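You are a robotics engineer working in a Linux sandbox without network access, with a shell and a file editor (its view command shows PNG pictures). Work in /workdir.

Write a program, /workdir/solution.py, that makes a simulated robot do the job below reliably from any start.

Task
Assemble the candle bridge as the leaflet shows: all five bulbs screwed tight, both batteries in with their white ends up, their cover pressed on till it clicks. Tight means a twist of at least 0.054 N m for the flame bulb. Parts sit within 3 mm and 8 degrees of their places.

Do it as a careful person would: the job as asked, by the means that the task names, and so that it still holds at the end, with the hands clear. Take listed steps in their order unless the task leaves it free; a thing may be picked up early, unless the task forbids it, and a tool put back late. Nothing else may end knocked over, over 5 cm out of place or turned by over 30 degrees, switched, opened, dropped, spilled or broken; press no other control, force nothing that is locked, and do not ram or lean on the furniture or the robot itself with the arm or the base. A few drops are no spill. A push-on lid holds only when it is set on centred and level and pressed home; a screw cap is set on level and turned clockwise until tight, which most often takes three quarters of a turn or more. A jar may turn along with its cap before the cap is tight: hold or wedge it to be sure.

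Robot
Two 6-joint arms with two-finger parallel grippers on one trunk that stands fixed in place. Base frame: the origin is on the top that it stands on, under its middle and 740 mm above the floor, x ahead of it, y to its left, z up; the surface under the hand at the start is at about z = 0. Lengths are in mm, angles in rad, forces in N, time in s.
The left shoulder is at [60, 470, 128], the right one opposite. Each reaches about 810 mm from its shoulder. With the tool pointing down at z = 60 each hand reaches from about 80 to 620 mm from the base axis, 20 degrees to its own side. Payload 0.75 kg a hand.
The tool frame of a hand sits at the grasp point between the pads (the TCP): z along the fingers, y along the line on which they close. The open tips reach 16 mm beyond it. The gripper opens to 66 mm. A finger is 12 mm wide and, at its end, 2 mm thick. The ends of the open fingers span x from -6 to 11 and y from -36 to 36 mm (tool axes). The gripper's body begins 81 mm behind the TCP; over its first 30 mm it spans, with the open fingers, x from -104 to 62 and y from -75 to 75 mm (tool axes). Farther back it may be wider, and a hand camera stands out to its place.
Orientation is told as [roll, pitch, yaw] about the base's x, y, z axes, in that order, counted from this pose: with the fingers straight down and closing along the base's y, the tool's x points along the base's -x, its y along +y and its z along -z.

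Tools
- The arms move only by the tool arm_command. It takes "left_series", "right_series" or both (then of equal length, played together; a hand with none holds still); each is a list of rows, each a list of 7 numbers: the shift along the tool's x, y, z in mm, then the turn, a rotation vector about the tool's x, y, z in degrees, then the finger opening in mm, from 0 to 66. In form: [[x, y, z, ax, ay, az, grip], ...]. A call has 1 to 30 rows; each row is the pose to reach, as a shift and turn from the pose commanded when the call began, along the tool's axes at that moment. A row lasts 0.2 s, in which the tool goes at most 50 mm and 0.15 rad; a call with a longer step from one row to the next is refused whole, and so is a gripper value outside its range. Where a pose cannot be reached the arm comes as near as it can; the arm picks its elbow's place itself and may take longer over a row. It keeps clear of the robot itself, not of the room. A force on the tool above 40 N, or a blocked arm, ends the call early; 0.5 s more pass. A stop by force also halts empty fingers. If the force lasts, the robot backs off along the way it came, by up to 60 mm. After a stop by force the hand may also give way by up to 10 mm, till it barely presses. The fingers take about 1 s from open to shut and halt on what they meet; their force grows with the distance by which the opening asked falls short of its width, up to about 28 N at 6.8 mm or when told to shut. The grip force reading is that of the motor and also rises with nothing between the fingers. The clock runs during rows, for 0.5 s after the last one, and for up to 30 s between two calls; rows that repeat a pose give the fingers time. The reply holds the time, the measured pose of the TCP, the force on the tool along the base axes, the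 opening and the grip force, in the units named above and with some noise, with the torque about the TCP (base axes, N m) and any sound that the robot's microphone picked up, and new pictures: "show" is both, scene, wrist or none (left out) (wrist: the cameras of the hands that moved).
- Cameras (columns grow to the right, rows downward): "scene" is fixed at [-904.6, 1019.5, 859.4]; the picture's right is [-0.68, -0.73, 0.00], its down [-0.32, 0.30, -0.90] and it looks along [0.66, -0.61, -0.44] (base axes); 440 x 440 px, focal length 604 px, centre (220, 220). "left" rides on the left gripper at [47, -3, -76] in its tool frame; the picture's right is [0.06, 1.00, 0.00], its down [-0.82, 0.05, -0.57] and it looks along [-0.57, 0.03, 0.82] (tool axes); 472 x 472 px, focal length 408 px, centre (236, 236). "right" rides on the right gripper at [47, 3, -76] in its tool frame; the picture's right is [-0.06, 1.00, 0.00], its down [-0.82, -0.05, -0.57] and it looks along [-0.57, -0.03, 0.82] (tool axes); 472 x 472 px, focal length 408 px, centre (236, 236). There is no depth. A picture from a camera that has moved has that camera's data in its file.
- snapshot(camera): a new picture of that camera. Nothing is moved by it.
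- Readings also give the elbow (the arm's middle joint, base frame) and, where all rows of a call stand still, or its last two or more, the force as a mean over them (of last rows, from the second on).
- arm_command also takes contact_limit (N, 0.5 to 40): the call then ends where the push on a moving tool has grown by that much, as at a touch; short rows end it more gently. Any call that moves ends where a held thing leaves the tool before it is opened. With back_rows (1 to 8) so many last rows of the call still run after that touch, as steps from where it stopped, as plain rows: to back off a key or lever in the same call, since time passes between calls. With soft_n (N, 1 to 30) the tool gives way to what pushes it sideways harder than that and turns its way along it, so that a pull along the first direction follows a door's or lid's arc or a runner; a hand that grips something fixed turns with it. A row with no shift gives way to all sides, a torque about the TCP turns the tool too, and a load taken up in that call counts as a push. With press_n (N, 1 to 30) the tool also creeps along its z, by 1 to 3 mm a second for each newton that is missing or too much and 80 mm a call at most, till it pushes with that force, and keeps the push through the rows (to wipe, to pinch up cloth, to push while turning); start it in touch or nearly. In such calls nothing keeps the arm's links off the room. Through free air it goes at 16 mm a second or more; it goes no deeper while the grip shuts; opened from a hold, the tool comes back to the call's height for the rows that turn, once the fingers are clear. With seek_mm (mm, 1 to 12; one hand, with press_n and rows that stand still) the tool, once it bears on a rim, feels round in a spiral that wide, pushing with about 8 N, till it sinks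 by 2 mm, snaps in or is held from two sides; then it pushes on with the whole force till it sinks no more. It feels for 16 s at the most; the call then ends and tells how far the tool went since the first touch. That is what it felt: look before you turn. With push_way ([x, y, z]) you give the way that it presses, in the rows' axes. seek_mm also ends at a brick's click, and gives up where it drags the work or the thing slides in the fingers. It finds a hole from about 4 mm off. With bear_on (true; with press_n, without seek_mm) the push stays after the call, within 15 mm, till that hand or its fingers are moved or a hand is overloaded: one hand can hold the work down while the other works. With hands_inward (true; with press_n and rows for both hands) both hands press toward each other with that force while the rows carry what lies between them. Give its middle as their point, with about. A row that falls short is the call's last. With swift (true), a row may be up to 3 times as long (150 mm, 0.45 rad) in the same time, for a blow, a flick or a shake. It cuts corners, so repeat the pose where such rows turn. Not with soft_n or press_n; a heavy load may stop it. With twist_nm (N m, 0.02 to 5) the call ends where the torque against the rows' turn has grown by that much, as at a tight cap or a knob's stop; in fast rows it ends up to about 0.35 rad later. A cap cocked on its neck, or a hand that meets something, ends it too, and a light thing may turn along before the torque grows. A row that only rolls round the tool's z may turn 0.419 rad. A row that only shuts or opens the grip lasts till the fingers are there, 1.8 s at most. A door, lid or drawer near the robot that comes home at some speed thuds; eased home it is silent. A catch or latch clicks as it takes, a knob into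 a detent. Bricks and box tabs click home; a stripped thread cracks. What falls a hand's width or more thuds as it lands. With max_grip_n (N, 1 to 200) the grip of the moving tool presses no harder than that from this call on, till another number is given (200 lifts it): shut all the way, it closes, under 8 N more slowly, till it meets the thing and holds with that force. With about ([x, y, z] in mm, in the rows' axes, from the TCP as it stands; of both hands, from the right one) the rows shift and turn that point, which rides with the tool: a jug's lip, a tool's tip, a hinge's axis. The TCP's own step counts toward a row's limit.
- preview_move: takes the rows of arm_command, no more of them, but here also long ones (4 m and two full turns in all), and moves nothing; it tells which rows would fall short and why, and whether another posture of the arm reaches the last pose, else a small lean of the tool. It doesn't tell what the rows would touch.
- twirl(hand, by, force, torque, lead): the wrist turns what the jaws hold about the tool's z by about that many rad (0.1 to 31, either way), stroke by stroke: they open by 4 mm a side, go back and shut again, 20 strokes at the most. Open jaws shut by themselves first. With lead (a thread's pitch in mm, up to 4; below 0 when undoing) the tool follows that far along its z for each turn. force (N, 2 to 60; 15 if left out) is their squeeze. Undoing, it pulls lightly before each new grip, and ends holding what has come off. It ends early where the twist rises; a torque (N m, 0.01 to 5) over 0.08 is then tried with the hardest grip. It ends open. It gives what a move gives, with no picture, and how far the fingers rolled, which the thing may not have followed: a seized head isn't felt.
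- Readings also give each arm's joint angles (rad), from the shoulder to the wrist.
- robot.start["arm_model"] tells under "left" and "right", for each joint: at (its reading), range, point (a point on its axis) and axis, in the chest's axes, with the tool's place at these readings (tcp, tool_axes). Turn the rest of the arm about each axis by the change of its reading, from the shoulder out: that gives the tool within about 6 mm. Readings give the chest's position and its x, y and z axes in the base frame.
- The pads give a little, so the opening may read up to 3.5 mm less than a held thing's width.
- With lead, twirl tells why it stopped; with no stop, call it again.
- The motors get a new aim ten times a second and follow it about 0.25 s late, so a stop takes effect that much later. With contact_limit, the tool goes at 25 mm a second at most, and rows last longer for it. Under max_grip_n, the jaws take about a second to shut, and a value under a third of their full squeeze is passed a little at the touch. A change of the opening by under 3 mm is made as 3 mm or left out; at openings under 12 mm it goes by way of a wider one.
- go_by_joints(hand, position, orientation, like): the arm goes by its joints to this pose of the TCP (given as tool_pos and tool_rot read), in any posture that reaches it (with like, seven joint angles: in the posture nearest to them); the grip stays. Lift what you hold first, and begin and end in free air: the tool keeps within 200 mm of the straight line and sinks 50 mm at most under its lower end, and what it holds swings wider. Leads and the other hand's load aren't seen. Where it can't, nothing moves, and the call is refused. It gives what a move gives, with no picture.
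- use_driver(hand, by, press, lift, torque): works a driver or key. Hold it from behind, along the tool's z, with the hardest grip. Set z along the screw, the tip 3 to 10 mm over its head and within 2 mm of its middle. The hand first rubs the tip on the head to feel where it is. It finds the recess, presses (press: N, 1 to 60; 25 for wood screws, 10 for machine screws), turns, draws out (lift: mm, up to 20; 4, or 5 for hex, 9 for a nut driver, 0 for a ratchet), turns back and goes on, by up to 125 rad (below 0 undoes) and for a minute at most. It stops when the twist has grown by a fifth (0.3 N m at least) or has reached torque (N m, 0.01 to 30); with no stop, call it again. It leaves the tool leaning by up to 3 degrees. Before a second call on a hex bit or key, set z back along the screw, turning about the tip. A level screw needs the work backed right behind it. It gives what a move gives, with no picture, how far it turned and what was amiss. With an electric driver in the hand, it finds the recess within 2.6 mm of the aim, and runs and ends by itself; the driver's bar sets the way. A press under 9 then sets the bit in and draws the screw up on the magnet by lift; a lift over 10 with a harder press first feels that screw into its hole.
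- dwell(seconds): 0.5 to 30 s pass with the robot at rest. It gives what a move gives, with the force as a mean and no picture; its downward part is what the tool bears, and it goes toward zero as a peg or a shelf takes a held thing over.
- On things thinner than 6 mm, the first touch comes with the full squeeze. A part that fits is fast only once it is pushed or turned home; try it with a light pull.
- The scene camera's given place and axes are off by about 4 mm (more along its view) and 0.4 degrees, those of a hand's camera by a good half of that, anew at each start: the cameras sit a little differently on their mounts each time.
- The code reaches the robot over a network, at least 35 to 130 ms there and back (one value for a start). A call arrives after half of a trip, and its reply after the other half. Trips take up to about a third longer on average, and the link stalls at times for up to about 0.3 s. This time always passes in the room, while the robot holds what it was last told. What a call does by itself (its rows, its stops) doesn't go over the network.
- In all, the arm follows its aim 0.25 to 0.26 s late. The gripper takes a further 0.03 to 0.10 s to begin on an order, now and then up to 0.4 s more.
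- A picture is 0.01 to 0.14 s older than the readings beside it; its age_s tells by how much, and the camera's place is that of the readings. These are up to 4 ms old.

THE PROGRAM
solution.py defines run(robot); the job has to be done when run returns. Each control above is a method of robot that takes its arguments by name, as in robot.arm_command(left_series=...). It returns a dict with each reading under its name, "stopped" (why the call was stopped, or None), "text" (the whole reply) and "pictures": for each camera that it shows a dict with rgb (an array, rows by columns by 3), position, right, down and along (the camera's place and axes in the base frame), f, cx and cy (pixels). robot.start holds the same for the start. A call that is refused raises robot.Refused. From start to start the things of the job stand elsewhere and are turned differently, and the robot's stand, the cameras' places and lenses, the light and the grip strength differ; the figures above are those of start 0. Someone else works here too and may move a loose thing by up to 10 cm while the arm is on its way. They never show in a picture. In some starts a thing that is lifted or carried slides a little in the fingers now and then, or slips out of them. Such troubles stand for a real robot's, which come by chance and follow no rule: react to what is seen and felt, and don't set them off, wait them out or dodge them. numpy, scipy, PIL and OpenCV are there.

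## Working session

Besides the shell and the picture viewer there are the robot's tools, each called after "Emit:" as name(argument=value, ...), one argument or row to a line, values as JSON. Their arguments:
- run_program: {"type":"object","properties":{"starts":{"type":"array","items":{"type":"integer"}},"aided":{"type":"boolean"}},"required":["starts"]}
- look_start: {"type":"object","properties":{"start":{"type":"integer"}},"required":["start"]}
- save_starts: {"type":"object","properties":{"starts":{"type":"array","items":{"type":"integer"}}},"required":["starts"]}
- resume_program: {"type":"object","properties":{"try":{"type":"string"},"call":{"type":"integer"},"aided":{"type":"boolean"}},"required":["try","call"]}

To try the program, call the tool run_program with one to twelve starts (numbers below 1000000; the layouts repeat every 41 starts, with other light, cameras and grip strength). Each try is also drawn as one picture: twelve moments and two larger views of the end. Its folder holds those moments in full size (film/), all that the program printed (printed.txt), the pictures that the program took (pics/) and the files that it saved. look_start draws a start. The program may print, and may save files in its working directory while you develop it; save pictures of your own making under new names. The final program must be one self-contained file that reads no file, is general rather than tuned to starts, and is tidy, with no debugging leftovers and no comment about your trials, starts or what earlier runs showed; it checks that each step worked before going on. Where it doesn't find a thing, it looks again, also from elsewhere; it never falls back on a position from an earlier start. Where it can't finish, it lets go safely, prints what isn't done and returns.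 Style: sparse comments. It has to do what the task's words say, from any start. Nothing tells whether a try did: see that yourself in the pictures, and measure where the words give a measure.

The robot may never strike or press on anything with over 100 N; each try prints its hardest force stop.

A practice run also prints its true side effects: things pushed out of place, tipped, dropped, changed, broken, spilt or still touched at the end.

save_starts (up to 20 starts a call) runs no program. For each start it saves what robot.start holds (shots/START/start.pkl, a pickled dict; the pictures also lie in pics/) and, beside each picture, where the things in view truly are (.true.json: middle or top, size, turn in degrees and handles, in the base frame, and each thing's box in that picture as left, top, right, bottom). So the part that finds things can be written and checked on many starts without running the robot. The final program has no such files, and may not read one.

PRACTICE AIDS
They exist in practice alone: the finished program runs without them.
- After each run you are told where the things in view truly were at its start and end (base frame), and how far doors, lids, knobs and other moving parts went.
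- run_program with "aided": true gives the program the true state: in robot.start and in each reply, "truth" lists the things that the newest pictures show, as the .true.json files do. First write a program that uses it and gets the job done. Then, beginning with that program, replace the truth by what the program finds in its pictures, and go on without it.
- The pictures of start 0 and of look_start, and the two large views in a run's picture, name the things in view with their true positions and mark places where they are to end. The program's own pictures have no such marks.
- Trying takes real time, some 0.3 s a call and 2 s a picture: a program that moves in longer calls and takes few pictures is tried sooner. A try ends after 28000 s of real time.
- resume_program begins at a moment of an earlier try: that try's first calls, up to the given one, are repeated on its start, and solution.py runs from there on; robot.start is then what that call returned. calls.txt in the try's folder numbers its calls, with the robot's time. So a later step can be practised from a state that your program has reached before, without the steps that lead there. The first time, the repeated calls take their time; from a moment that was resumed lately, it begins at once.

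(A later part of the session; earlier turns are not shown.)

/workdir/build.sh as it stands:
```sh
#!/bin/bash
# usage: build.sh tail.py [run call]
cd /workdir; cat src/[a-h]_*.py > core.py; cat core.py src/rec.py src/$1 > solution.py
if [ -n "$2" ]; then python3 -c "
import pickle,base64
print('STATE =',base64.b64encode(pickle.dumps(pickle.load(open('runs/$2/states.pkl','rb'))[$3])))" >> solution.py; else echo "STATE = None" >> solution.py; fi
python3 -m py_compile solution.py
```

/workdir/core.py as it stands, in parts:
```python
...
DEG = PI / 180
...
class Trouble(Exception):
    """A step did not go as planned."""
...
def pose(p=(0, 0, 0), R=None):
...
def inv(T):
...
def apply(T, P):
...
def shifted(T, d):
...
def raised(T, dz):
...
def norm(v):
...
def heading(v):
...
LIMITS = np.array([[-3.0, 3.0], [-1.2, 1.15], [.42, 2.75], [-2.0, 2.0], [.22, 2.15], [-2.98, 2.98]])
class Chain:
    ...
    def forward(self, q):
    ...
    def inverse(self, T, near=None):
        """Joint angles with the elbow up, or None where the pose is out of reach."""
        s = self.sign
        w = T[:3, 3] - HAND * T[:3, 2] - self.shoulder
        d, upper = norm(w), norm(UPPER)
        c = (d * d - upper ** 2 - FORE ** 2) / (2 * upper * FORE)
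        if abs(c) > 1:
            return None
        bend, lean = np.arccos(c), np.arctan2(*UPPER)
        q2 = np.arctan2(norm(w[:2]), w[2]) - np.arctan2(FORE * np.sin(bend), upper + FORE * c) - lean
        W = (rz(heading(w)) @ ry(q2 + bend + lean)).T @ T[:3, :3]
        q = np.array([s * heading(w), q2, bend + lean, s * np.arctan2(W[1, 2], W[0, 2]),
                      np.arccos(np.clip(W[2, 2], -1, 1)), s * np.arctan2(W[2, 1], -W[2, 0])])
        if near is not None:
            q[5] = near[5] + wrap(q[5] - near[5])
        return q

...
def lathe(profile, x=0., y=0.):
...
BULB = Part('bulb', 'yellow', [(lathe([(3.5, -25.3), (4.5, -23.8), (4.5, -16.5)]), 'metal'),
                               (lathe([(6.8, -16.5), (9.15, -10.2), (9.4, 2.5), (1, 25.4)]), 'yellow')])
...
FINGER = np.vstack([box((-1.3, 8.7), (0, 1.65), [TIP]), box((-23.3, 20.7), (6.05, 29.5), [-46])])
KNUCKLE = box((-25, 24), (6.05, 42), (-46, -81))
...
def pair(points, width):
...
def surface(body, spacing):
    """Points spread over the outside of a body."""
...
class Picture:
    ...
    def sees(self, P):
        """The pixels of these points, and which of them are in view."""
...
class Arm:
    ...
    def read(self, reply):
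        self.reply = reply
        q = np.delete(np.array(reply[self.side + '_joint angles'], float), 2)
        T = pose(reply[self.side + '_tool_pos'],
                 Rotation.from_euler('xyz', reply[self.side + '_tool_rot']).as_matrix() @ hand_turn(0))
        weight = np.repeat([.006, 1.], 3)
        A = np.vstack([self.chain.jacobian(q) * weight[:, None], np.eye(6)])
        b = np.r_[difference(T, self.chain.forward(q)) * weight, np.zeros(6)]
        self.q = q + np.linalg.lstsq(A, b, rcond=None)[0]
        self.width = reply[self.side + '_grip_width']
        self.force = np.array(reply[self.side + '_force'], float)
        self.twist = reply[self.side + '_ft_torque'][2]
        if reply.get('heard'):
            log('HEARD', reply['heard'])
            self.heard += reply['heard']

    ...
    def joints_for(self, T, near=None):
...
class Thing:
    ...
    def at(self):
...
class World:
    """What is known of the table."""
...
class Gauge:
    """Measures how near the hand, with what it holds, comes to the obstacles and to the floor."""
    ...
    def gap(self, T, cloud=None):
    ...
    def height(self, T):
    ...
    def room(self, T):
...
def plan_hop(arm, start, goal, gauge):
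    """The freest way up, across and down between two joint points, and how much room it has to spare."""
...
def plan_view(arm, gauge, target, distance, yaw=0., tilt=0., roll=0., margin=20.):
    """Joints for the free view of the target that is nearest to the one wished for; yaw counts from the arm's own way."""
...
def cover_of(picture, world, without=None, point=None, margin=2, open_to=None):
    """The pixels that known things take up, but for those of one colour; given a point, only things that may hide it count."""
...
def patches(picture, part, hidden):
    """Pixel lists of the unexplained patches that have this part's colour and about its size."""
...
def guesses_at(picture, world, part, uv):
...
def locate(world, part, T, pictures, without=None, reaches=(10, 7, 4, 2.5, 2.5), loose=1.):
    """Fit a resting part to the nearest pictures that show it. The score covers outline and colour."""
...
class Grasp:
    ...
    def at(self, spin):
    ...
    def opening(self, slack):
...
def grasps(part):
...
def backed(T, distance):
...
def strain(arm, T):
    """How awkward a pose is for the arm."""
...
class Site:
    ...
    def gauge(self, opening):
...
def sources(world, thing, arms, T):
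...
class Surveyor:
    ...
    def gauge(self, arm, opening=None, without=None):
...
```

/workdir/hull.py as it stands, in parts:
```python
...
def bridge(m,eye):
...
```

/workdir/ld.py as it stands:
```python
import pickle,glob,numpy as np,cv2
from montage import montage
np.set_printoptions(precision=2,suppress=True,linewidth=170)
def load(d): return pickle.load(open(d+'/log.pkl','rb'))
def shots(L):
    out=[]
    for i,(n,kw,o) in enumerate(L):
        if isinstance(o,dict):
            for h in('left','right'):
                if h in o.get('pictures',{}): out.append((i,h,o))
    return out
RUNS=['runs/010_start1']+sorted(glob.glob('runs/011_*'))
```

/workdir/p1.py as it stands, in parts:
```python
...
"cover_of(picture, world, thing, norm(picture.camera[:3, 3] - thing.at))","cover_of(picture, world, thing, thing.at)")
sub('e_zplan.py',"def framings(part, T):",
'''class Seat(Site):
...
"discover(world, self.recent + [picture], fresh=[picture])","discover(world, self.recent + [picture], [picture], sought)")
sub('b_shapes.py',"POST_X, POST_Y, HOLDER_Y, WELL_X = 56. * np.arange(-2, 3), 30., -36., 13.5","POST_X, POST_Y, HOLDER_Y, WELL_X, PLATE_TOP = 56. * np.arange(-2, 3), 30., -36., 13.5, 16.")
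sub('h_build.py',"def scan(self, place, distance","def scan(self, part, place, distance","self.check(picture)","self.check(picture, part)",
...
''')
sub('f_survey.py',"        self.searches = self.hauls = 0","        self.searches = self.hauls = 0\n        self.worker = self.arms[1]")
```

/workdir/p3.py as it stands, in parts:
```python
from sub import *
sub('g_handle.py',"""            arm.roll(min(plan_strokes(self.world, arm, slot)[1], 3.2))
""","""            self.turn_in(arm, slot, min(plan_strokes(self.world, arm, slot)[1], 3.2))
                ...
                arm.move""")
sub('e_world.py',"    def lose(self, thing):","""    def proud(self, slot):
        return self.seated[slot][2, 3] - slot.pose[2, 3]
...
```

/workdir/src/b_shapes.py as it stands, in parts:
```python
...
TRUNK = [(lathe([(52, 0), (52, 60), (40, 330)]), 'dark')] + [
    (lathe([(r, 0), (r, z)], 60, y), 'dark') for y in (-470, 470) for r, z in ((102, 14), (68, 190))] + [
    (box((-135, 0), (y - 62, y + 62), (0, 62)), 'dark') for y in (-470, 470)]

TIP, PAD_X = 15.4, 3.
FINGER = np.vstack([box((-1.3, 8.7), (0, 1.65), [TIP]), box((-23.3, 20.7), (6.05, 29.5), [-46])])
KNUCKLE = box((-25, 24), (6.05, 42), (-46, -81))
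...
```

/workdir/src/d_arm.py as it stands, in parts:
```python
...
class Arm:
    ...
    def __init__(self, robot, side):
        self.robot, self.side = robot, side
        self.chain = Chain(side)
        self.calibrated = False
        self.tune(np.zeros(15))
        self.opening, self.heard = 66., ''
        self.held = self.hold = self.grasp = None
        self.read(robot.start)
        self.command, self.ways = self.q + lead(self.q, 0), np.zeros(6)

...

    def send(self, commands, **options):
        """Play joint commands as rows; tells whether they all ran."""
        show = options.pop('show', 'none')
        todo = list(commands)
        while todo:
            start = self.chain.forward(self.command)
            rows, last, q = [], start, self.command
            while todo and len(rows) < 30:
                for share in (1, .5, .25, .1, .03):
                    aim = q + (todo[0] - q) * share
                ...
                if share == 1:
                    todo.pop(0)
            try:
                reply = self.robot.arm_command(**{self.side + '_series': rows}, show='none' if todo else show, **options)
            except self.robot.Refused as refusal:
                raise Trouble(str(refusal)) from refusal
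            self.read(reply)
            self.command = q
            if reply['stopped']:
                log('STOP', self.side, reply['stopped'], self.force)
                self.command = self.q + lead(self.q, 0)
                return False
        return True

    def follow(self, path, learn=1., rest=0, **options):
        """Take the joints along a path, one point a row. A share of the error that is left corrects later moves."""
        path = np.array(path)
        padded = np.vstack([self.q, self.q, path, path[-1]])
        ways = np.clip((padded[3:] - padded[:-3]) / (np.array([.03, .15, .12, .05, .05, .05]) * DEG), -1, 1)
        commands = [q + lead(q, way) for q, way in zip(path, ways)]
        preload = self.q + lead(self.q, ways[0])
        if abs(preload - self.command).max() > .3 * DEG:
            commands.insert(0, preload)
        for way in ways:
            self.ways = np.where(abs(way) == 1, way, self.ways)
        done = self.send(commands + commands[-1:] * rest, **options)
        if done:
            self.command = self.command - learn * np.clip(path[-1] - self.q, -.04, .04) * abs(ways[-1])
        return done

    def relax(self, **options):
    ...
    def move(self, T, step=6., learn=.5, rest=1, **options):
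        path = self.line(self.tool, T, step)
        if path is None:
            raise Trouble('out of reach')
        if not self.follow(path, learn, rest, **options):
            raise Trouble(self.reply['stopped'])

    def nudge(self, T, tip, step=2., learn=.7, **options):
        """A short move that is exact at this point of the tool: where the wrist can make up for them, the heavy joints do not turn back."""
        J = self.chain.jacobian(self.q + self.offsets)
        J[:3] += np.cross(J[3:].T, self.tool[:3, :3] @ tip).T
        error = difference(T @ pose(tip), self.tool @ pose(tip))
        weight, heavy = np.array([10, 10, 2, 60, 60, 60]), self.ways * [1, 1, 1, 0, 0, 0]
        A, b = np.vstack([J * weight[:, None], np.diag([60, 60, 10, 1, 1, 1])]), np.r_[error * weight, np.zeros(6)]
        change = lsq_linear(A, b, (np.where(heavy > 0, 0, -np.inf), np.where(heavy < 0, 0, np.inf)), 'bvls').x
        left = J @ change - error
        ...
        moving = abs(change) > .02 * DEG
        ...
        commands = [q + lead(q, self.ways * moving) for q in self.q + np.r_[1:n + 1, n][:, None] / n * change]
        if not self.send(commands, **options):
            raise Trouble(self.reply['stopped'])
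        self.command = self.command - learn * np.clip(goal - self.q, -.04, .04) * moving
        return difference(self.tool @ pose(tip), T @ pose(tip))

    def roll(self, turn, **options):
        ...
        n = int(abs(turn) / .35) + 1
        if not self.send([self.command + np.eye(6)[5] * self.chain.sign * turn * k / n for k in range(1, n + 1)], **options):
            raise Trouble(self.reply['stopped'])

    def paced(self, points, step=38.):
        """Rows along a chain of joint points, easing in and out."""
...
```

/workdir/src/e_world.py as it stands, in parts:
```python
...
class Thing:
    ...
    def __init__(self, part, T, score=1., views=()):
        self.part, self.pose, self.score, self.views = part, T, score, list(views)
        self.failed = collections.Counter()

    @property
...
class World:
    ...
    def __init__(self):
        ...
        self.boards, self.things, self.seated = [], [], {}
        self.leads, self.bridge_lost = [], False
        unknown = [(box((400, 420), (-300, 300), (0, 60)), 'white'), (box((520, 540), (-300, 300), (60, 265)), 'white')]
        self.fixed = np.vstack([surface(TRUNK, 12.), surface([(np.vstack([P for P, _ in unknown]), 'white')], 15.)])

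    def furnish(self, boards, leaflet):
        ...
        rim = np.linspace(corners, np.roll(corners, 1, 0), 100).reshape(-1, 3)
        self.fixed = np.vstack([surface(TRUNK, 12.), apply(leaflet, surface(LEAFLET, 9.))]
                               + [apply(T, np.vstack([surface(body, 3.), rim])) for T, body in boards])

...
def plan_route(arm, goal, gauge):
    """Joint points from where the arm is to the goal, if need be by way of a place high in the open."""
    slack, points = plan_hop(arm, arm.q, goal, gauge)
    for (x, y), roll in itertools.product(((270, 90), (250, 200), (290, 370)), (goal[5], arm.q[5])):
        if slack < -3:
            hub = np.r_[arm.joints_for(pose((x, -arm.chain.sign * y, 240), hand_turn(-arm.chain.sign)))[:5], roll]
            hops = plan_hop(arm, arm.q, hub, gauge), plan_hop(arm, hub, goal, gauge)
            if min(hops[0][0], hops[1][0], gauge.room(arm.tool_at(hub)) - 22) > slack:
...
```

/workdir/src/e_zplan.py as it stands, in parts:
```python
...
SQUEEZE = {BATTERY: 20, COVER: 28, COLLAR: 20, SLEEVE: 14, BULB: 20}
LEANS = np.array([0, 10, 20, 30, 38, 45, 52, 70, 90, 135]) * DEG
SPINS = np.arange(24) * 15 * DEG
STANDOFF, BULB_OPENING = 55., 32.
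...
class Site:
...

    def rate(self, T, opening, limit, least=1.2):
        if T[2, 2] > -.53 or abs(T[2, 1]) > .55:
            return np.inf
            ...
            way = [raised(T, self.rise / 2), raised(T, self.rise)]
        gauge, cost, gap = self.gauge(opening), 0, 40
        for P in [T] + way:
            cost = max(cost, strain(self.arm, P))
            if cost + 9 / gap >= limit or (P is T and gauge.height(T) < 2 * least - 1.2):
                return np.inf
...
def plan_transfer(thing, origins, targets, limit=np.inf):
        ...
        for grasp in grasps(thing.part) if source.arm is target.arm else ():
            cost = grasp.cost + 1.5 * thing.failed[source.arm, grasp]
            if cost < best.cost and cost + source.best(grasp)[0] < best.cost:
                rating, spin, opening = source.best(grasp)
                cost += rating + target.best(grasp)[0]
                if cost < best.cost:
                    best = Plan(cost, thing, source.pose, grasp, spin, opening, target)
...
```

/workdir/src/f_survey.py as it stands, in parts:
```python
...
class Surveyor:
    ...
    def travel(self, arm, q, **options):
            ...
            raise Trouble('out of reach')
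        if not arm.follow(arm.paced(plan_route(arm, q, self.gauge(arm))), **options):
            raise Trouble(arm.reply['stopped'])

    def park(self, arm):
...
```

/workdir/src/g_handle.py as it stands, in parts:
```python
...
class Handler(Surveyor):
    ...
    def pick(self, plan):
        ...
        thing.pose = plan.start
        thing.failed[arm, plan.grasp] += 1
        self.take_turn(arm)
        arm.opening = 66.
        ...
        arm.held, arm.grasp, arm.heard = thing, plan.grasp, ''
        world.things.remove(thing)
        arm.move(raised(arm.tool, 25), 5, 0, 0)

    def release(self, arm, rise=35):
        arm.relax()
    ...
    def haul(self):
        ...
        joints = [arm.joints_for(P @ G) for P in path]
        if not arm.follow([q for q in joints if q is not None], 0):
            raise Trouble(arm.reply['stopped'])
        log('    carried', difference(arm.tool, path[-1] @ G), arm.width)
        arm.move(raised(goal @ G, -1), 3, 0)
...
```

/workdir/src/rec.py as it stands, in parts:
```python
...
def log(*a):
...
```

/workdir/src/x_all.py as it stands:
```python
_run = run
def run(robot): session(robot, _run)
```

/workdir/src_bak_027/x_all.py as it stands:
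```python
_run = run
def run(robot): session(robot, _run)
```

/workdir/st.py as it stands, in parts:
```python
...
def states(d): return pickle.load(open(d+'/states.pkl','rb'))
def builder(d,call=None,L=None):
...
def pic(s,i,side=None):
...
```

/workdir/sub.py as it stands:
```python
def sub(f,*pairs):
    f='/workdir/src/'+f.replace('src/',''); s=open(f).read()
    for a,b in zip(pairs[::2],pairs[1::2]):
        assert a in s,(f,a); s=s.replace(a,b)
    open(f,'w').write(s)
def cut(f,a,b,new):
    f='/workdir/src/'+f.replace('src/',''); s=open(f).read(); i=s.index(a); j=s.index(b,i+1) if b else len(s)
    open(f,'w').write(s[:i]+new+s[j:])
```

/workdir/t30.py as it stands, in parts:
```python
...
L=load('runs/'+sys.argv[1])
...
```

View /workdir/v.png

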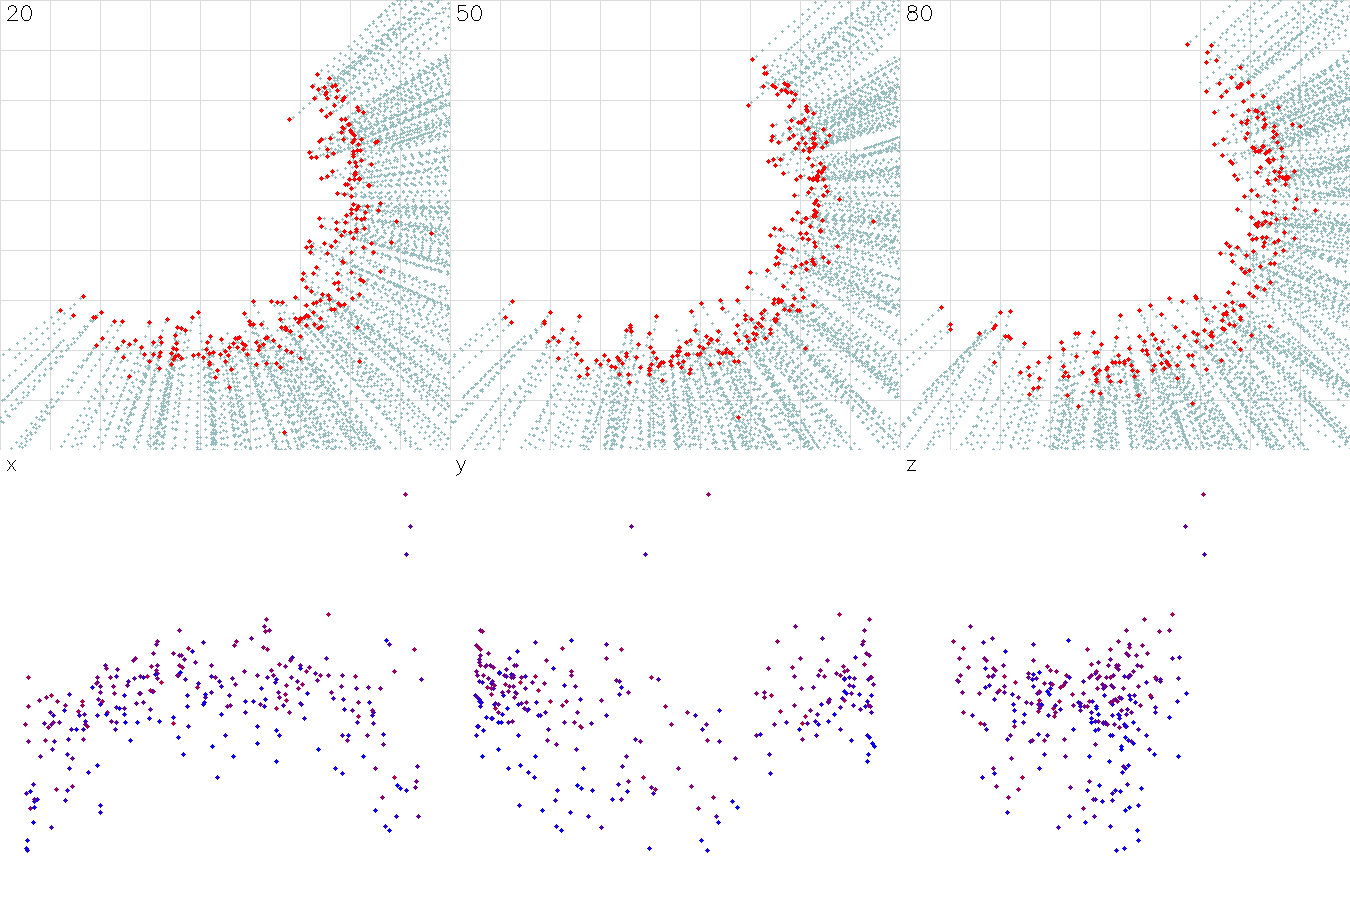

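```bash
cd /workdir && cat > fitself6.py <<'EOF'
import pickle,numpy as np,cv2
from core import *
from scipy.optimize import least_squares
np.set_printoptions(precision=1,suppress=True,linewidth=200)
free,bound=pickle.load(open('self.pkl','rb'))
def frames(L):
    return np.array([shifted(ch.forward(q),-ch.shoulder*[1,1,0]) for ch,q in L]), np.array([q*[ch.sign,1,1,1,1,1] for ch,q in L])
TB,QB=frames([(ch,(a+b)/2) for ch,a,b in bound]); TF,QF=frames(free[::9])
def hand(x):
    # boxes: finger (y0..y1, x0..x1, z), rail, body
    H=[np.linspace([px,s*py,pz],[px,s*qy,qz],5) for s in(-1,1) for px,py,qy,pz,qz in ((x[0],x[2],x[3],15,-46),(x[1],x[2],x[3],15,-46),(x[0],x[3],x[4],-46,-85),(x[1],x[3],x[4],-46,-85))]
    return np.vstack(H+[[[x[5],0,x[6]],[x[7],0,x[8]]]])
def dist(T,Q,x):
    P=T[:,None,:3,3]+np.einsum('nij,kj->nki',T[:,:3,:3],hand(x[5:]))
    d=norm(np.maximum(np.stack([abs(P[...,0])-x[0],abs(P[...,1])-x[1],P[...,2]-x[2]],-1),0))-x[3]
    return d.min(1)
rng=np.random.default_rng(0)
best=None
for t in range(6):
    x0=np.r_[40,40,60,50,0, -10,10,35,62,70,-100,-100,60,-80]+rng.normal(0,8,14)
    r=least_squares(lambda x: np.r_[dist(TB,QB,x),np.minimum(dist(TF,QF,x),0),.03*(x-x0)],x0,loss='cauchy',f_scale=3,max_nfev=60)
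    e=dist(TB,QB,r.x)
    print(r.cost,r.x,np.percentile(e,[0,5,25,50,75,90,95,100]),np.percentile(dist(TF,QF,r.x),[0,.1,1,5]))
    if best is None or r.cost<best.cost: best=r
e=dist(TB,QB,best.x)
for k in np.r_[np.argsort(-e)[:25],np.argsort(e)[:10]]: print(e[k].round(),QB[k].round(2)*10,TB[k,:3,3],TB[k,:3,2]*10)
EOF
time python3 fitself6.py
```

```text
2677.2517250767137 [  30.3   22.7   57.7   67.7   -4.3  -21.    22.5   41.9   73.6   84.2 -108.5  -99.    75.3  -82.7] [-32.  -14.2  -3.5   0.8   6.1  13.9  25.2  58.3] [-23.  -20.3  -1.6  12.6]
2650.894071625604 [  29.8   22.1   58.    68.     3.3  -21.4   22.1   42.4   73.9   84.3 -128.4 -126.3   72.6  -67.7] [-32.2 -14.6  -3.7   0.7   5.2  13.7  28.3  58.1] [-23.1 -20.5  -1.5  12.2]
2653.8793958557353 [  30.4   22.9   58.    67.4   -1.3  -21.3   22.5   41.8   73.6   84.  -128.2 -125.7   75.4  -82.8] [-32.  -14.3  -3.7   0.7   5.8  13.6  28.1  58.2] [-23.  -20.3  -1.   12.4]
2677.5199635717545 [  30.3   22.8   57.8   67.5   11.7  -21.1   22.5   41.9   73.7   84.2 -108.5  -99.    75.4  -82.7] [-32.  -14.2  -3.6   0.8   6.   13.9  25.2  58.3] [-23.  -20.3  -1.6  12.6]
2653.8037547068416 [  30.4   22.9   58.    67.4   -3.5  -21.4   22.6   41.9   73.6   84.  -128.2 -125.7   75.4  -82.8] [-32.  -14.3  -3.7   0.7   5.8  13.6  28.1  58.2] [-23.  -20.3  -1.   12.4]
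2650.6663020340966 [  29.8   22.    58.    68.    14.6  -21.4   22.1   42.4   73.9   84.3 -128.4 -126.3   72.6  -67.7] [-32.2 -14.6  -3.6   0.6   5.2  13.7  28.3  58.1] [-23.1 -20.5  -1.5  12.2]
58.0 [-11.1  -9.2  25.1  -6.1  21.1  24.5] [ 83.   51.8 212.4] [ 2.   6.9 -6.9]
51.0 [ -3.6 -11.8  24.3   1.   19.2 -16.1] [ 16.9 -25.8 193.5] [ -0.5  -0.8 -10. ]
50.0 [10.2 -7.8 24.1  2.6 19.5  9.4] [ 66.3  15.2 191.2] [-0.1 -4.8 -8.8]
47.0 [-11.7  -9.   25.2  -6.1  20.6  -4.5] [ 92.9  39.3 205.7] [ 2.6  6.7 -7. ]
44.0 [-2.1 -7.1 24.9  4.6 19.4  9.9] [ 20.6 -88.6 183.4] [-6.  -3.  -7.4]
40.0 [-6.1 -8.5 24.2 -0.3 19.5 25.1] [ 28.7 -27.9 185.1] [-3.3  1.9 -9.3]
39.0 [ 6.7 -5.2 26.8  8.2 15.7 22.4] [-30.1 162.2 137.8] [-7.5  3.4 -5.7]
38.0 [ -0.3 -10.3  25.6   4.5  19.9  13.8] [ -2.7 -79.7 178.2] [-3.8 -3.9 -8.4]
38.0 [ 19.1  -8.3  24.2   1.2  20.  -10.1] [-31.2  25.1 190.1] [ 0.4 -4.4 -9. ]
37.0 [-19.8  -8.1  25.5  -6.2  20.   28.4] [ 92.6 -53.5 195. ] [ 7.   2.8 -6.6]
37.0 [ -5.4 -11.2  24.7   1.3  18.3 -19.1] [ 22.8 -43.3 181.1] [-0.9 -0.9 -9.9]
33.0 [-24.2 -10.4  24.7  -1.1  18.6   7.6] [-15.5 -42.2 178.1] [ 1.8  0.1 -9.8]
33.0 [-12.   -7.4  24.1  -1.9  20.3  15.4] [ 44.9 -19.6 192.8] [-0.3  5.5 -8.3]
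32.0 [  0.3 -10.5  24.6   2.1  19.3  -9.5] [ 24.5  40.  184.4] [-2.1  1.9 -9.6]
31.0 [-17.    0.5  25.5   5.6  10.7  20.1] [-111.7 -136.     7.4] [-4.1  4.5 -7.9]
30.0 [-12.4   0.4  25.9   6.2  11.   16.4] [ -52.6 -163.7   14.9] [-6.2  2.2 -7.5]
29.0 [ -4.1  -3.2  24.4   3.5  19.5 -19.7] [ 33.8 -83.4 164.7] [-8.4  0.2 -5.5]
29.0 [  7.5  -7.3  24.4   1.5  18.7 -18.1] [ 61.4  18.2 169.8] [-2.2 -3.9 -8.9]
28.0 [-24.1  -2.6  24.3   0.7  12.6  24.8] [-136.  -105.3   72.4] [ 1.7  2.4 -9.6]
25.0 [-12.8  -7.1  24.5  -0.3  19.7  26.6] [ 16.4 -35.4 176.6] [-1.3  5.2 -8.5]
21.0 [-24.6  -0.7  24.1  -0.6  12.8  28.5] [-118.4 -110.6   44.9] [ 3.9  2.4 -8.9]
21.0 [ 0.7 -5.8 24.3 -1.5 20.   8.5] [ 46.8 -24.9 179.1] [-6.3 -1.8 -7.5]
20.0 [-25.1 -10.4  25.1  -0.8  19.1   2.4] [ -9.1 -25.4 168.2] [ 2.3  0.8 -9.7]
20.0 [-9.9 -8.8 25.5  4.  21.1 18.3] [ 48.5  47.5 187.2] [-0.5  6.8 -7.4]
17.0 [-17.2   0.1  23.1   0.3  15.9  20.7] [ -26.5 -139.5   79.1] [ 0.8  7.  -7.1]
-32.0 [ 1.1 -0.8 24.8  2.9 16.   7.8] [84.2 67.6 85.7] [-7.6  2.1 -6.2]
-28.0 [ 1.3  1.5 25.4  3.2 13.5 25.6] [ 95.9 -49.6  26. ] [-6.9 -4.  -6. ]
-26.0 [ 7.3 -6.4 25.9  0.6 14.  17. ] [86.7 62.7 98.9] [-1.1 -1.8 -9.8]
-24.0 [-20.7  -9.4  26.5  -0.5  14.2  11.8] [-36.2 -85.7 112.5] [  0.3  -0.4 -10. ]
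-24.0 [-14.2  -9.7  26.5   1.3  15.6  -0.4] [-16.  -68.1 116.2] [-1.4  0.8 -9.9]
-24.0 [22.3 -8.4 26.2 -1.7 14.9 -3.5] [-24.2  87.7 114. ] [ 2.1  0.1 -9.8]
-23.0 [ 1.9 -3.  27.4 -1.4  9.4  1.2] [111.6  44.   10.2] [-2.4  0.7 -9.7]
-22.0 [ 4.3 -9.5 26.3 -0.2 14.4 12.1] [ 82.9  42.2 118.5] [  0.1   0.3 -10. ]
-22.0 [ 7.7  1.4 25.   2.7 13.9 -8.2] [104.3  28.1  30.6] [-3.6 -7.1 -6.1]
-20.0 [-3.  -6.9 25.9 -0.8 14.7 10.1] [ 94.1 -12.7 105.5] [-1.9  1.4 -9.7]
real	0m41.153s
user	0m52.006s
sys	0m4.600s
```

```bash
cd /workdir && ./build.sh x_all.py && grep -n CHECKPOINT runs/030_start21/dbg.txt | tail -3; cat > t33.py <<'EOF'
from st import *
d='runs/030_start21'; S=states(d); s=builder(d,max(S)); w=s.world
print(w.bridge[:2,3],heading(w.bridge[:,0])/DEG,[(t.part.name,t.at,t.pose[:3,2]) for t in w.things])
th=[t for t in w.things if t.part is BULB][0]
print('local',apply(inv(w.bridge),th.at),w.bridge[:3,:3].T@th.pose[:3,2])
for arm in s.arms:
    for o in sources(w,th,[arm],th.pose):
        for g in grasps(BULB):
            b=o.best(g)
            if b[0]<np.inf: print(arm.side,g.lean/DEG,b)
arm=s.arms[1]; o=sources(w,th,[arm],th.pose)[0]
for g in grasps(BULB):
    if abs(g.lean)<.6: continue
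    for spin in g.spins:
        T=o.pose@g.at(spin)
        if T[2,2]>-.53 or abs(T[2,1])>.55: continue
        G=o.gauge(g.opening(7))
        if G.height(T)>-1: print('%.0f %.0f'%(g.lean/DEG,spin/DEG),'strain %.1f h %.1f'%(strain(arm,T),G.height(T)),[round(float(G.gap(P)),1) for P in (T,backed(T,20),backed(T,55),raised(T,25))])
i=max(k for k,h,o in shots(s.L)); 
sh=[(k,h,o) for k,h,o in shots(s.L) if k>max(S)]
cv2.imwrite('v.png',np.hstack([o['pictures'][h]['rgb'][:,:,::-1] for k,h,o in sh[:3]]))
EOF
python3 t33.py
```

```text
359:CHECKPOINT 490
380:CHECKPOINT 546
407:CHECKPOINT 612
[218.19 -19.82] -163.47043848054153 [('bulb', array([ 167.36, -130.48,    9.15]), array([ 0.02,  1.  , -0.02])), ('sleeve', array([ 638.39, -322.02,   11.  ]), array([-0.05,  1.  ,  0.02]))]
local [80.2  91.65  8.91] [-0.3  -0.95 -0.02]
38 0 strain inf h 1.9 [-44.8, -29.6, -14.8, -33.3]
-52 180 strain 0.1 h -0.5 [-47.9, -37.0, -11.8, -43.9]
45 0 strain inf h 2.3 [-54.4, -36.1, -8.4, -38.8]
38 0 strain inf h 2.9 [-42.4, -29.0, -14.0, -30.8]
52 0 strain inf h 2.5 [-61.8, -41.8, -8.4, -42.4]
-52 180 strain 0.1 h 3.4 [-45.6, -34.4, -8.4, -40.2]
45 0 strain inf h 3.5 [-52.9, -33.7, -8.4, -36.4]
45 15 strain 0.8 h -0.1 [-59.0, -44.2, -17.0, -46.4]
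45 345 strain inf h -0.1 [-42.5, -29.6, -12.3, -32.9]
-70 180 strain 0.0 h -0.8 [-70.7, -50.7, -15.7, -47.5]
52 0 strain inf h 3.8 [-59.4, -39.4, -8.4, -40.1]
52 15 strain 0.8 h 0.2 [-60.1, -46.5, -17.3, -46.5]
52 345 strain inf h 0.2 [-44.4, -34.4, -16.4, -36.3]
-52 180 strain 0.1 h 4.7 [-43.9, -32.1, -8.4, -39.1]
70 0 strain inf h 3.4 [-48.2, -45.7, -10.7, -39.1]
70 15 strain 0.7 h -0.2 [-46.8, -40.8, -8.8, -37.4]
70 345 strain inf h -0.2 [-50.8, -36.9, -12.5, -36.0]
-70 165 strain 0.1 h 0.3 [-50.8, -36.9, -15.1, -37.8]
-70 180 strain 0.0 h 3.9 [-65.7, -45.7, -10.7, -42.5]
-70 195 strain 0.1 h 0.3 [-58.8, -43.5, -12.9, -40.8]
90 0 strain 1.4 h 0.0 [-19.9, -14.5, -6.1, -11.5]
-90 180 strain 0.1 h 0.0 [-47.8, -37.0, -2.0, -32.1]
70 0 strain inf h 4.9 [-49.2, -43.7, -9.9, -38.6]
70 15 strain 0.7 h 1.3 [-46.3, -39.9, -9.7, -37.4]
70 345 strain inf h 1.3 [-48.8, -36.0, -13.8, -35.8]
-70 165 strain 0.1 h 1.8 [-48.8, -36.0, -16.0, -35.8]
-70 180 strain 0.0 h 5.5 [-63.7, -43.7, -9.9, -40.4]
-70 195 strain 0.1 h 1.8 [-57.5, -41.5, -14.4, -38.9]
90 0 strain 1.4 h 5.0 [-18.3, -12.1, -5.3, -8.6]
90 15 strain 0.5 h 1.4 [-8.3, -6.4, 1.6, -7.8]
90 345 strain inf h 1.4 [-20.8, -15.2, -4.3, -13.9]
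-90 165 strain 0.2 h 1.4 [-42.3, -26.3, -9.5, -22.1]
-90 180 strain 0.1 h 5.0 [-46.6, -32.0, 3.0, -27.1]
-90 195 strain 0.2 h 1.4 [-44.4, -28.0, -7.5, -23.8]
90 0 strain 1.4 h 6.7 [-18.0, -11.9, -5.3, -8.3]
90 15 strain 0.5 h 3.0 [-8.1, -6.4, 2.5, -7.9]
90 30 strain 0.5 h -0.3 [-5.0, -1.6, 4.6, -0.3]
90 330 strain 0.9 h -0.3 [-20.9, -15.2, -2.0, -14.0]
90 345 strain inf h 3.0 [-20.5, -15.2, -2.6, -13.8]
-90 150 strain 0.4 h -0.2 [-40.0, -28.6, -29.8, -23.8]
-90 165 strain 0.2 h 3.1 [-40.6, -24.6, -9.5, -20.4]
-90 180 strain 0.1 h 6.7 [-45.8, -30.3, 4.7, -25.4]
-90 195 strain 0.2 h 3.1 [-43.7, -26.3, -7.5, -22.1]
-90 210 strain 0.3 h -0.2 [-37.0, -24.1, -16.9, -22.4]
-135 180 strain inf h 2.3 [0.1, 9.8, 23.6, 17.2]
-135 165 strain inf h -0.0 [4.4, 15.0, 16.4, 21.0]
-135 180 strain inf h 3.5 [0.3, 10.6, 23.6, 17.8]
-135 195 strain 4.0 h -0.0 [-2.9, 5.1, 20.8, 12.2]
```

View /workdir/v.png

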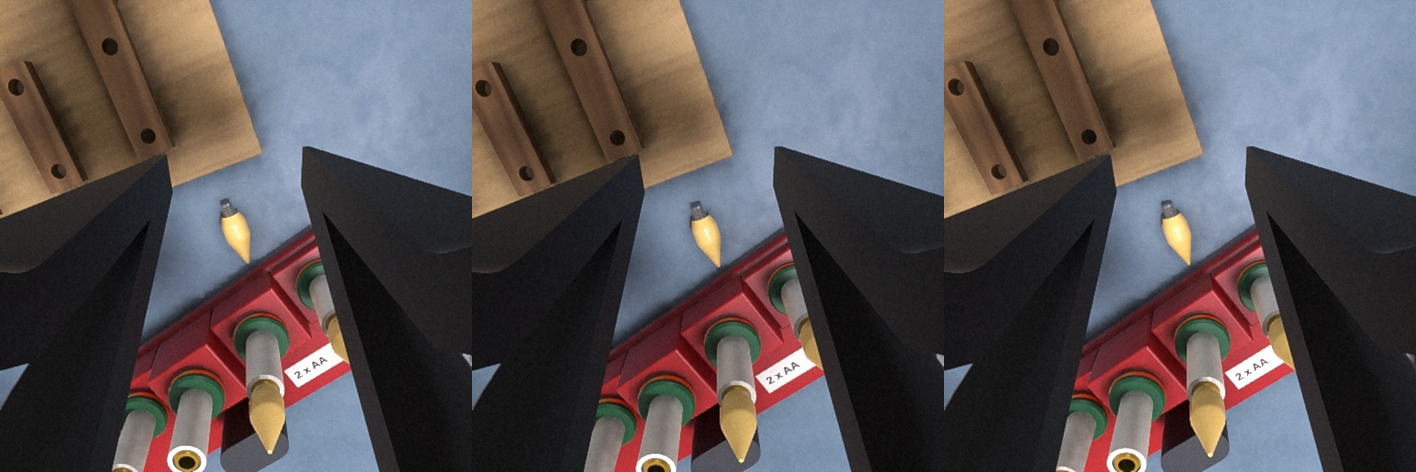

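```bash
cd /workdir && cat > fitself7.py <<'EOF'
import pickle,numpy as np,cv2
from core import *
np.set_printoptions(precision=1,suppress=True,linewidth=200)
free,bound=pickle.load(open('self.pkl','rb'))
def frames(L):
    return np.array([shifted(ch.forward(q),-ch.shoulder*[1,1,0]) for ch,q in L])
TB=frames([(ch,(a+b)/2) for ch,a,b in bound]); TF=frames(free)
w=World()
old=Gauge(w,surface([(lathe([(r,0),(r,z)]),'d') for r,z in((102,14),(68,190))],8.),66)
g0=np.array([old.gap(T) for T in TB]); print('old',np.percentile(g0,[0,5,25,50,75,90,95,100]))
H=surface([(P,'x') for P in pair(FINGER,66)+pair(KNUCKLE,66)],8.)
for z0 in (40,50,60,70,80,100):
    def d(T):
        P=T[:,None,:3,3]+np.einsum('nij,kj->nki',T[:,:3,:3],H); P[...,2]=np.maximum(P[...,2]-z0,0); return norm(P).min(1)
    k=(g0>0)&(TB[:,2,3]<100); e=d(TB[k]); print(z0,k.sum(),np.percentile(e,[0,5,25,50,75,90,95,100]))
k=(g0>10)&(TB[:,2,3]>100); print(k.sum(),TB[k][:,:3,3],g0[k])
EOF
python3 fitself7.py
```

```text
old [-42.4 -20.8  -5.3   5.1  18.3  25.5  29.2  40. ]
40 209 [ 86.6  95.8 104.4 110.3 115.9 121.9 127.1 197.7]
50 209 [ 81.4  92.4 101.  108.1 114.2 119.1 125.  197.2]
60 209 [ 77.1  89.8  99.5 105.7 112.8 116.8 124.8 197.2]
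70 209 [ 73.7  87.   97.6 104.5 111.6 116.  124.8 197.2]
80 209 [ 71.6  83.9  96.4 103.  111.2 115.7 124.6 197.2]
100 209 [ 70.7  79.5  95.1 102.  110.1 115.1 123.4 197.2]
1 [[ 21.2 130.3 101.2]] [24.3]
```

```bash
cd /workdir && cat > t34.py <<'EOF'
from st import *
d='runs/030_start23'; S=states(d); s=builder(d,max(S)); w=s.world
th=[t for t in w.things if t.part is BULB][0]; print([(t.part.name,t.at) for t in w.things])
w.things.remove(th)
ims=[]
for k,h,o in shots(s.L):
    if k>634 and len(ims)<8:
        p=pic(s,k,h); uv,seen=p.sees(th.at)
        print(k,h,o[h+'_tool_pos'],uv,seen,[ (t['centre']) for t in o['truth'] if 'bulb' in t['name'] and t['centre'][2]<60], 'SHORT' if 'out of reach' in o['text'] else '')
        if seen:
            hid=cover_of(p,w,margin=5); im=p.rgb[:,:,::-1].astype(np.uint8).copy(); im[hid]//=2
            cv2.circle(im,tuple(np.int32(uv)),30,(0,0,255)); ims.append(im)
            for u in patches(p,BULB,hid): print('   patch',u.mean(0),len(u),[round(locate(w,BULB,T,[p]).score,2) for T in guesses_at(p,w,BULB,u)])
while len(ims)<8: ims.append(ims[0]*0)
cv2.imwrite('v.png',cv2.resize(np.vstack([np.hstack(ims[:4]),np.hstack(ims[4:])]),None,fx=.75,fy=.75))
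EOF
python3 t34.py | head -70
```

```text
[('bulb', array([ 103.26, -274.72,    9.69])), ('sleeve', array([451.53, 560.29,   9.19])), ('sleeve', array([407.14, 553.16,  11.54]))]
636 right [-23.6, -342.3, 204.6] [ 479.94 -290.41] False [[101.0, -274.0, 9.0]] SHORTTraceback (most recent call last):
  File "/workdir/t34.py", line 14, in <module>
    while len(ims)<8: ims.append(ims[0]*0)
                                 ~~~^^^
IndexError: list index out of range
```

View /workdir/v.png

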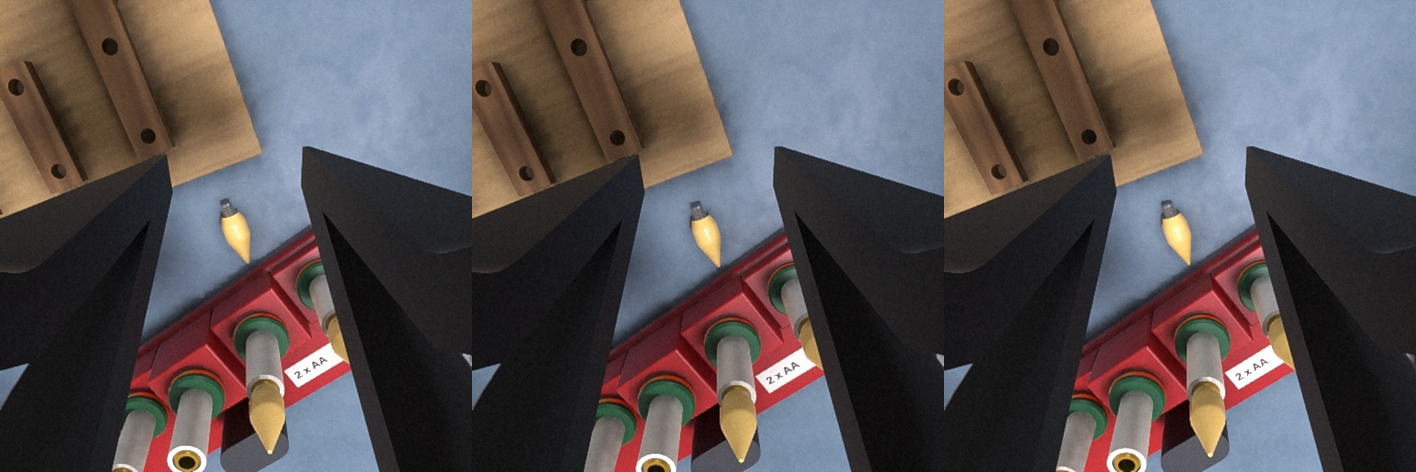

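```bash
cd /workdir && python3 t30.py 030_start23 634 700 | head -30; cat > t35.py <<'EOF'
from st import *
d='runs/030_start23'; S=states(d); s=builder(d,max(S)); w=s.world
for a in s.arms: a.read(s.L[636][2])
arm=s.arms[1]; print(arm.q, arm.joints_for(arm.tool), s.gauge(arm).room(arm.tool))
g=s.gauge(arm); q=plan_view(arm,g,np.array([100,-274,10.]),310,0,.3,margin=30); print(q)
print(plan_hop(arm,arm.q,q,g))
EOF
python3 t35.py
```

```text
634 r 7 [  55 -322   61] [ 2.45  0.09  0.    2.54 -0.59  1.47  2.74] [-10.   6.  -7.] 
      right hand out of reach, approached as far as the arm can: row 3 (row 3: the arm would meet the robot's body; short by 4.0 mm and 0.017 rad)
      right joints allow a turn about the tool's z of: [0.0, 0.0]
635 r 15 [   5 -338  184] [ 2.52 -0.07  0.    2.23 -0.44  2.05  2.64] [ -1.   0. -10.] 
      right joints allow a turn about the tool's z of: [0.349, -5.585]
636 r 9 [ -24 -342  205] [ 2.53 -0.01  0.    2.1  -0.35  2.19  2.7 ] [11. -5. -2.] PIC
      right hand out of reach, approached as far as the arm can: row 2 (row 2: joint 5 at its end (1 is at the shoulder); short by 19.0 mm and 0.052 rad)
      right joints allow a turn about the tool's z of: [0.349, -5.76]
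[ 2.53 -0.01  2.1  -0.35  2.19  2.7 ] None 40.0
[ 1.38 -0.57  2.17  0.03  1.88  0.03]
(-inf, [])
```

```bash
cd /workdir && cp -r src src_bak_030 && cat > p40.py <<'EOF'
from sub import *
sub('b_shapes.py', """
TIP, PAD_X = 15.4, 3.""", """KEEP_OUT = [(lathe([(94, 0), (94, 45), (81, 92), (47, 126)], 60, y), 'dark') for y in (-470, 470)]

TIP, PAD_X = 15.4, 3.""")
sub('d_arm.py', """        self.opening, self.heard = 66., ''
""", """        self.opening, self.heard, self.fault = 66., '', None
""",
"""    def send(self, commands, **options):
""", """    def berth(self, T, opening):
        \"\"\"How far the fingers are from the arm's own foot; the robot keeps them some 110 mm off it.\"\"\"
        P = apply(T, np.vstack(pair(FINGER, opening) + pair(KNUCKLE, opening))) - self.chain.shoulder * [1, 1, 0]
        return norm(np.c_[P[:, :2], np.maximum(P[:, 2] - 45, 0)]).min()

    def send(self, commands, **options):
""",
"""            if reply['stopped']:
                log('STOP', self.side, reply['stopped'], self.force)
""", """            self.fault = reply['stopped'] or next((key for key in reply if 'out of reach' in key), None)
            if self.fault:
                log('STOP', self.side, self.fault, reply.get(self.fault), self.force)
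""",
"""        done = self.send(commands + commands[-1:] * rest, **options)
        if done:
            self.command = self.command - learn * np.clip(path[-1] - self.q, -.04, .04) * abs(ways[-1])
        return done
""", """        if not self.send(commands + commands[-1:] * rest, **options):
            raise Trouble(self.fault)
        self.command = self.command - learn * np.clip(path[-1] - self.q, -.04, .04) * abs(ways[-1])
""",
"""        if not self.follow(path, learn, rest, **options):
            raise Trouble(self.reply['stopped'])
""", """        self.follow(path, learn, rest, **options)
""",
"""        if not self.send(commands, **options):
            raise Trouble(self.reply['stopped'])
""", """        if not self.send(commands, **options):
            raise Trouble(self.fault)
""",
"""for k in range(1, n + 1)], **options):
            raise Trouble(self.reply['stopped'])
""", """for k in range(1, n + 1)], **options):
            raise Trouble(self.fault)
""")
sub('f_survey.py', """        if not arm.follow(arm.paced(plan_route(arm, q, self.gauge(arm))), **options):
            raise Trouble(arm.reply['stopped'])
""", """        arm.follow(arm.paced(plan_route(arm, q, self.gauge(arm))), **options)
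""")
sub('g_handle.py', """        if not arm.follow([q for q in joints if q is not None], 0):
            raise Trouble(arm.reply['stopped'])
""", """        arm.follow([q for q in joints if q is not None], 0)
""",
"""        thing.failed[arm, plan.grasp] += 1
""", """        world.failures.append(plan.start @ G)
""",
"""        world.things.remove(thing)
        arm.move(raised(arm.tool, 25), 5, 0, 0)
""", """        world.things.remove(thing)
        arm.move(raised(arm.tool, 25), 5, 0, 0)
        world.failures.pop()
""")
sub('e_world.py', """        self.failed = collections.Counter()
""", "",
"""        self.leads, self.bridge_lost = [], False
""", """        self.leads, self.failures, self.bridge_lost = [], [], False
""",
"np.vstack([surface(TRUNK, 12.), surface([(np.vstack", "np.vstack([surface(TRUNK + KEEP_OUT, 12.), surface([(np.vstack",
"np.vstack([surface(TRUNK, 12.), apply(leaflet", "np.vstack([surface(TRUNK + KEEP_OUT, 12.), apply(leaflet",
"""    slack, points = plan_hop(arm, arm.q, goal, gauge)
""", """    start = np.clip(arm.q, LIMITS[:, 0] + .01, LIMITS[:, 1] - .01)
    slack, points = plan_hop(arm, start, goal, gauge)
""",
"(goal[5], arm.q[5])):", "(goal[5], start[5])):",
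"hops = plan_hop(arm, arm.q, hub, gauge)", "hops = plan_hop(arm, start, hub, gauge)")
sub('e_zplan.py', "LEANS = np.array([0, 10, 20, 30, 38, 45, 52, 70, 90, 135]) * DEG", "LEANS = np.array([0, 10, 20, 30, 38, 45, 52, 62, 75, 90, 105, 120, 135]) * DEG",
"""        gauge, cost, gap = self.gauge(opening), 0, 40
        for P in [T] + way:
            cost = max(cost, strain(self.arm, P))
""", """        gauge, cost, gap, extra = self.gauge(opening), 0, 40, self.risk(T, opening)
        for P in [T] + way:
            cost = max(cost, extra + strain(self.arm, P))
""",
"""    def rate(self, T, opening, limit, least=1.2):
        if T[2, 2] > -.53""", """    def risk(self, T, opening):
        \"\"\"The cost of a pose that is near the arm's foot, or like one that has failed.\"\"\"
        berth = np.inf
        if norm((T[:3, 3] - self.arm.chain.shoulder)[:2]) < 240:
            berth = min(self.arm.berth(T, opening), self.arm.berth(backed(T, STANDOFF), 66))
        likeness = [1 - norm(((T - P) * [1.2, 1.2, 1.2, .015]).ravel()) for P in self.world.failures]
        return max(128 - berth, 0) / 5 + 3 * sum(max(like, 0) for like in likeness)

    def rate(self, T, opening, limit, least=1.2):
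        if T[2, 2] > -.53""",
"""            cost = grasp.cost + 1.5 * thing.failed[source.arm, grasp]
            if cost < best.cost and cost + source.best(grasp)[0] < best.cost:
                rating, spin, opening = source.best(grasp)
                cost += rating + target.best(grasp)[0]
""", """            if grasp.cost < best.cost and grasp.cost + source.best(grasp)[0] < best.cost:
                rating, spin, opening = source.best(grasp)
                cost = grasp.cost + rating + target.best(grasp)[0]
""")
EOF
python3 p40.py && grep -n "failed\|\['stopped'\]" src/[a-h]*.py; ./build.sh x_all.py; cat tw.py
```

```text
src/d_arm.py:89:            self.fault = reply['stopped'] or next((key for key in reply if 'out of reach' in key), None)
src/e_zplan.py:70:        """The cost of a pose that is near the arm's foot, or like one that has failed."""
from st import *
import json,sys
KINDS={'battery':BATTERY,'battery cover':COVER,'candle collar':COLLAR,'candle sleeve':SLEEVE,'flame bulb':BULB}
def truth(n):
    tr={}
    for f in glob.glob('shots/%d/pics/*.true.json'%n):
        for t in json.load(open(f))['things']: tr[t['name'],tuple(t['centre'])]=t
    return list(tr.values())
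def true_builder(n):
    s=Builder(R(pickle.load(open('shots/%d/start.pkl'%n,'rb')))); w=s.world; tr=truth(n)
    b=[t for t in tr if t['name']=='candle bridge']
    if not b: return None
    b=b[0]; w.bridge=pose((*b['centre'][:2],0),rz(b['yaw']*DEG))
    boards=[]
    for sg,ex in ((1,PEGS),(-1,RACKS)):
        t=[t for t in tr if t['name']=='parts board' and t['centre'][1]*sg>0]
        boards.append((pose((*t[0]['centre'][:2],0),rz(t[0]['yaw']*DEG)) if t else pose((280,sg*305,0)),ex))
    lf=[t for t in tr if 'leaflet' in t['name']]
    w.furnish(boards,pose((lf[0]['centre'][0]-96,lf[0]['centre'][1],0),rz(lf[0]['yaw']*DEG)) if lf else pose((470,0,0)))
    for t in tr:
        if t['name'] in KINDS:
            p=KINDS[t['name']]; Rm=rz(t['yaw']*DEG)@(np.eye(3) if t['tilt']<45 else rot(PI/2*EX) if p is COVER else ry(PI/2))
            w.things.append(Thing(p,rest(w,p,np.array(t['centre']),Rm)))
    for a in s.arms: a.calibrated=True
    return s
if __name__=='__main__':
    print([ (t['name'],t['centre'],t['yaw']) for t in truth(13) if t['name'] not in KINDS])
    for n in range(41):
        s=true_builder(n)
        if s is None: print(n,'none'); continue
        w=s.world; B=w.bridge; t=time.time()
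        try:
            arm,G,path,goal=plan_haul(w,s.arms); print(n,len(w.things),arm.side,'lean %.2f'%norm(G[:2,2]),B[:2,3],int(heading(B[:,0])/DEG),'%.0f'%awkwardness(B),'->',goal[:2,3],int(heading(goal[:,0])/DEG),'%.1f'%awkwardness(goal),'h',path[-1][2,3],'%.1f s'%(time.time()-t))
        except Trouble as e: print(n,e,B[:2,3],int(heading(B[:,0])/DEG))
```

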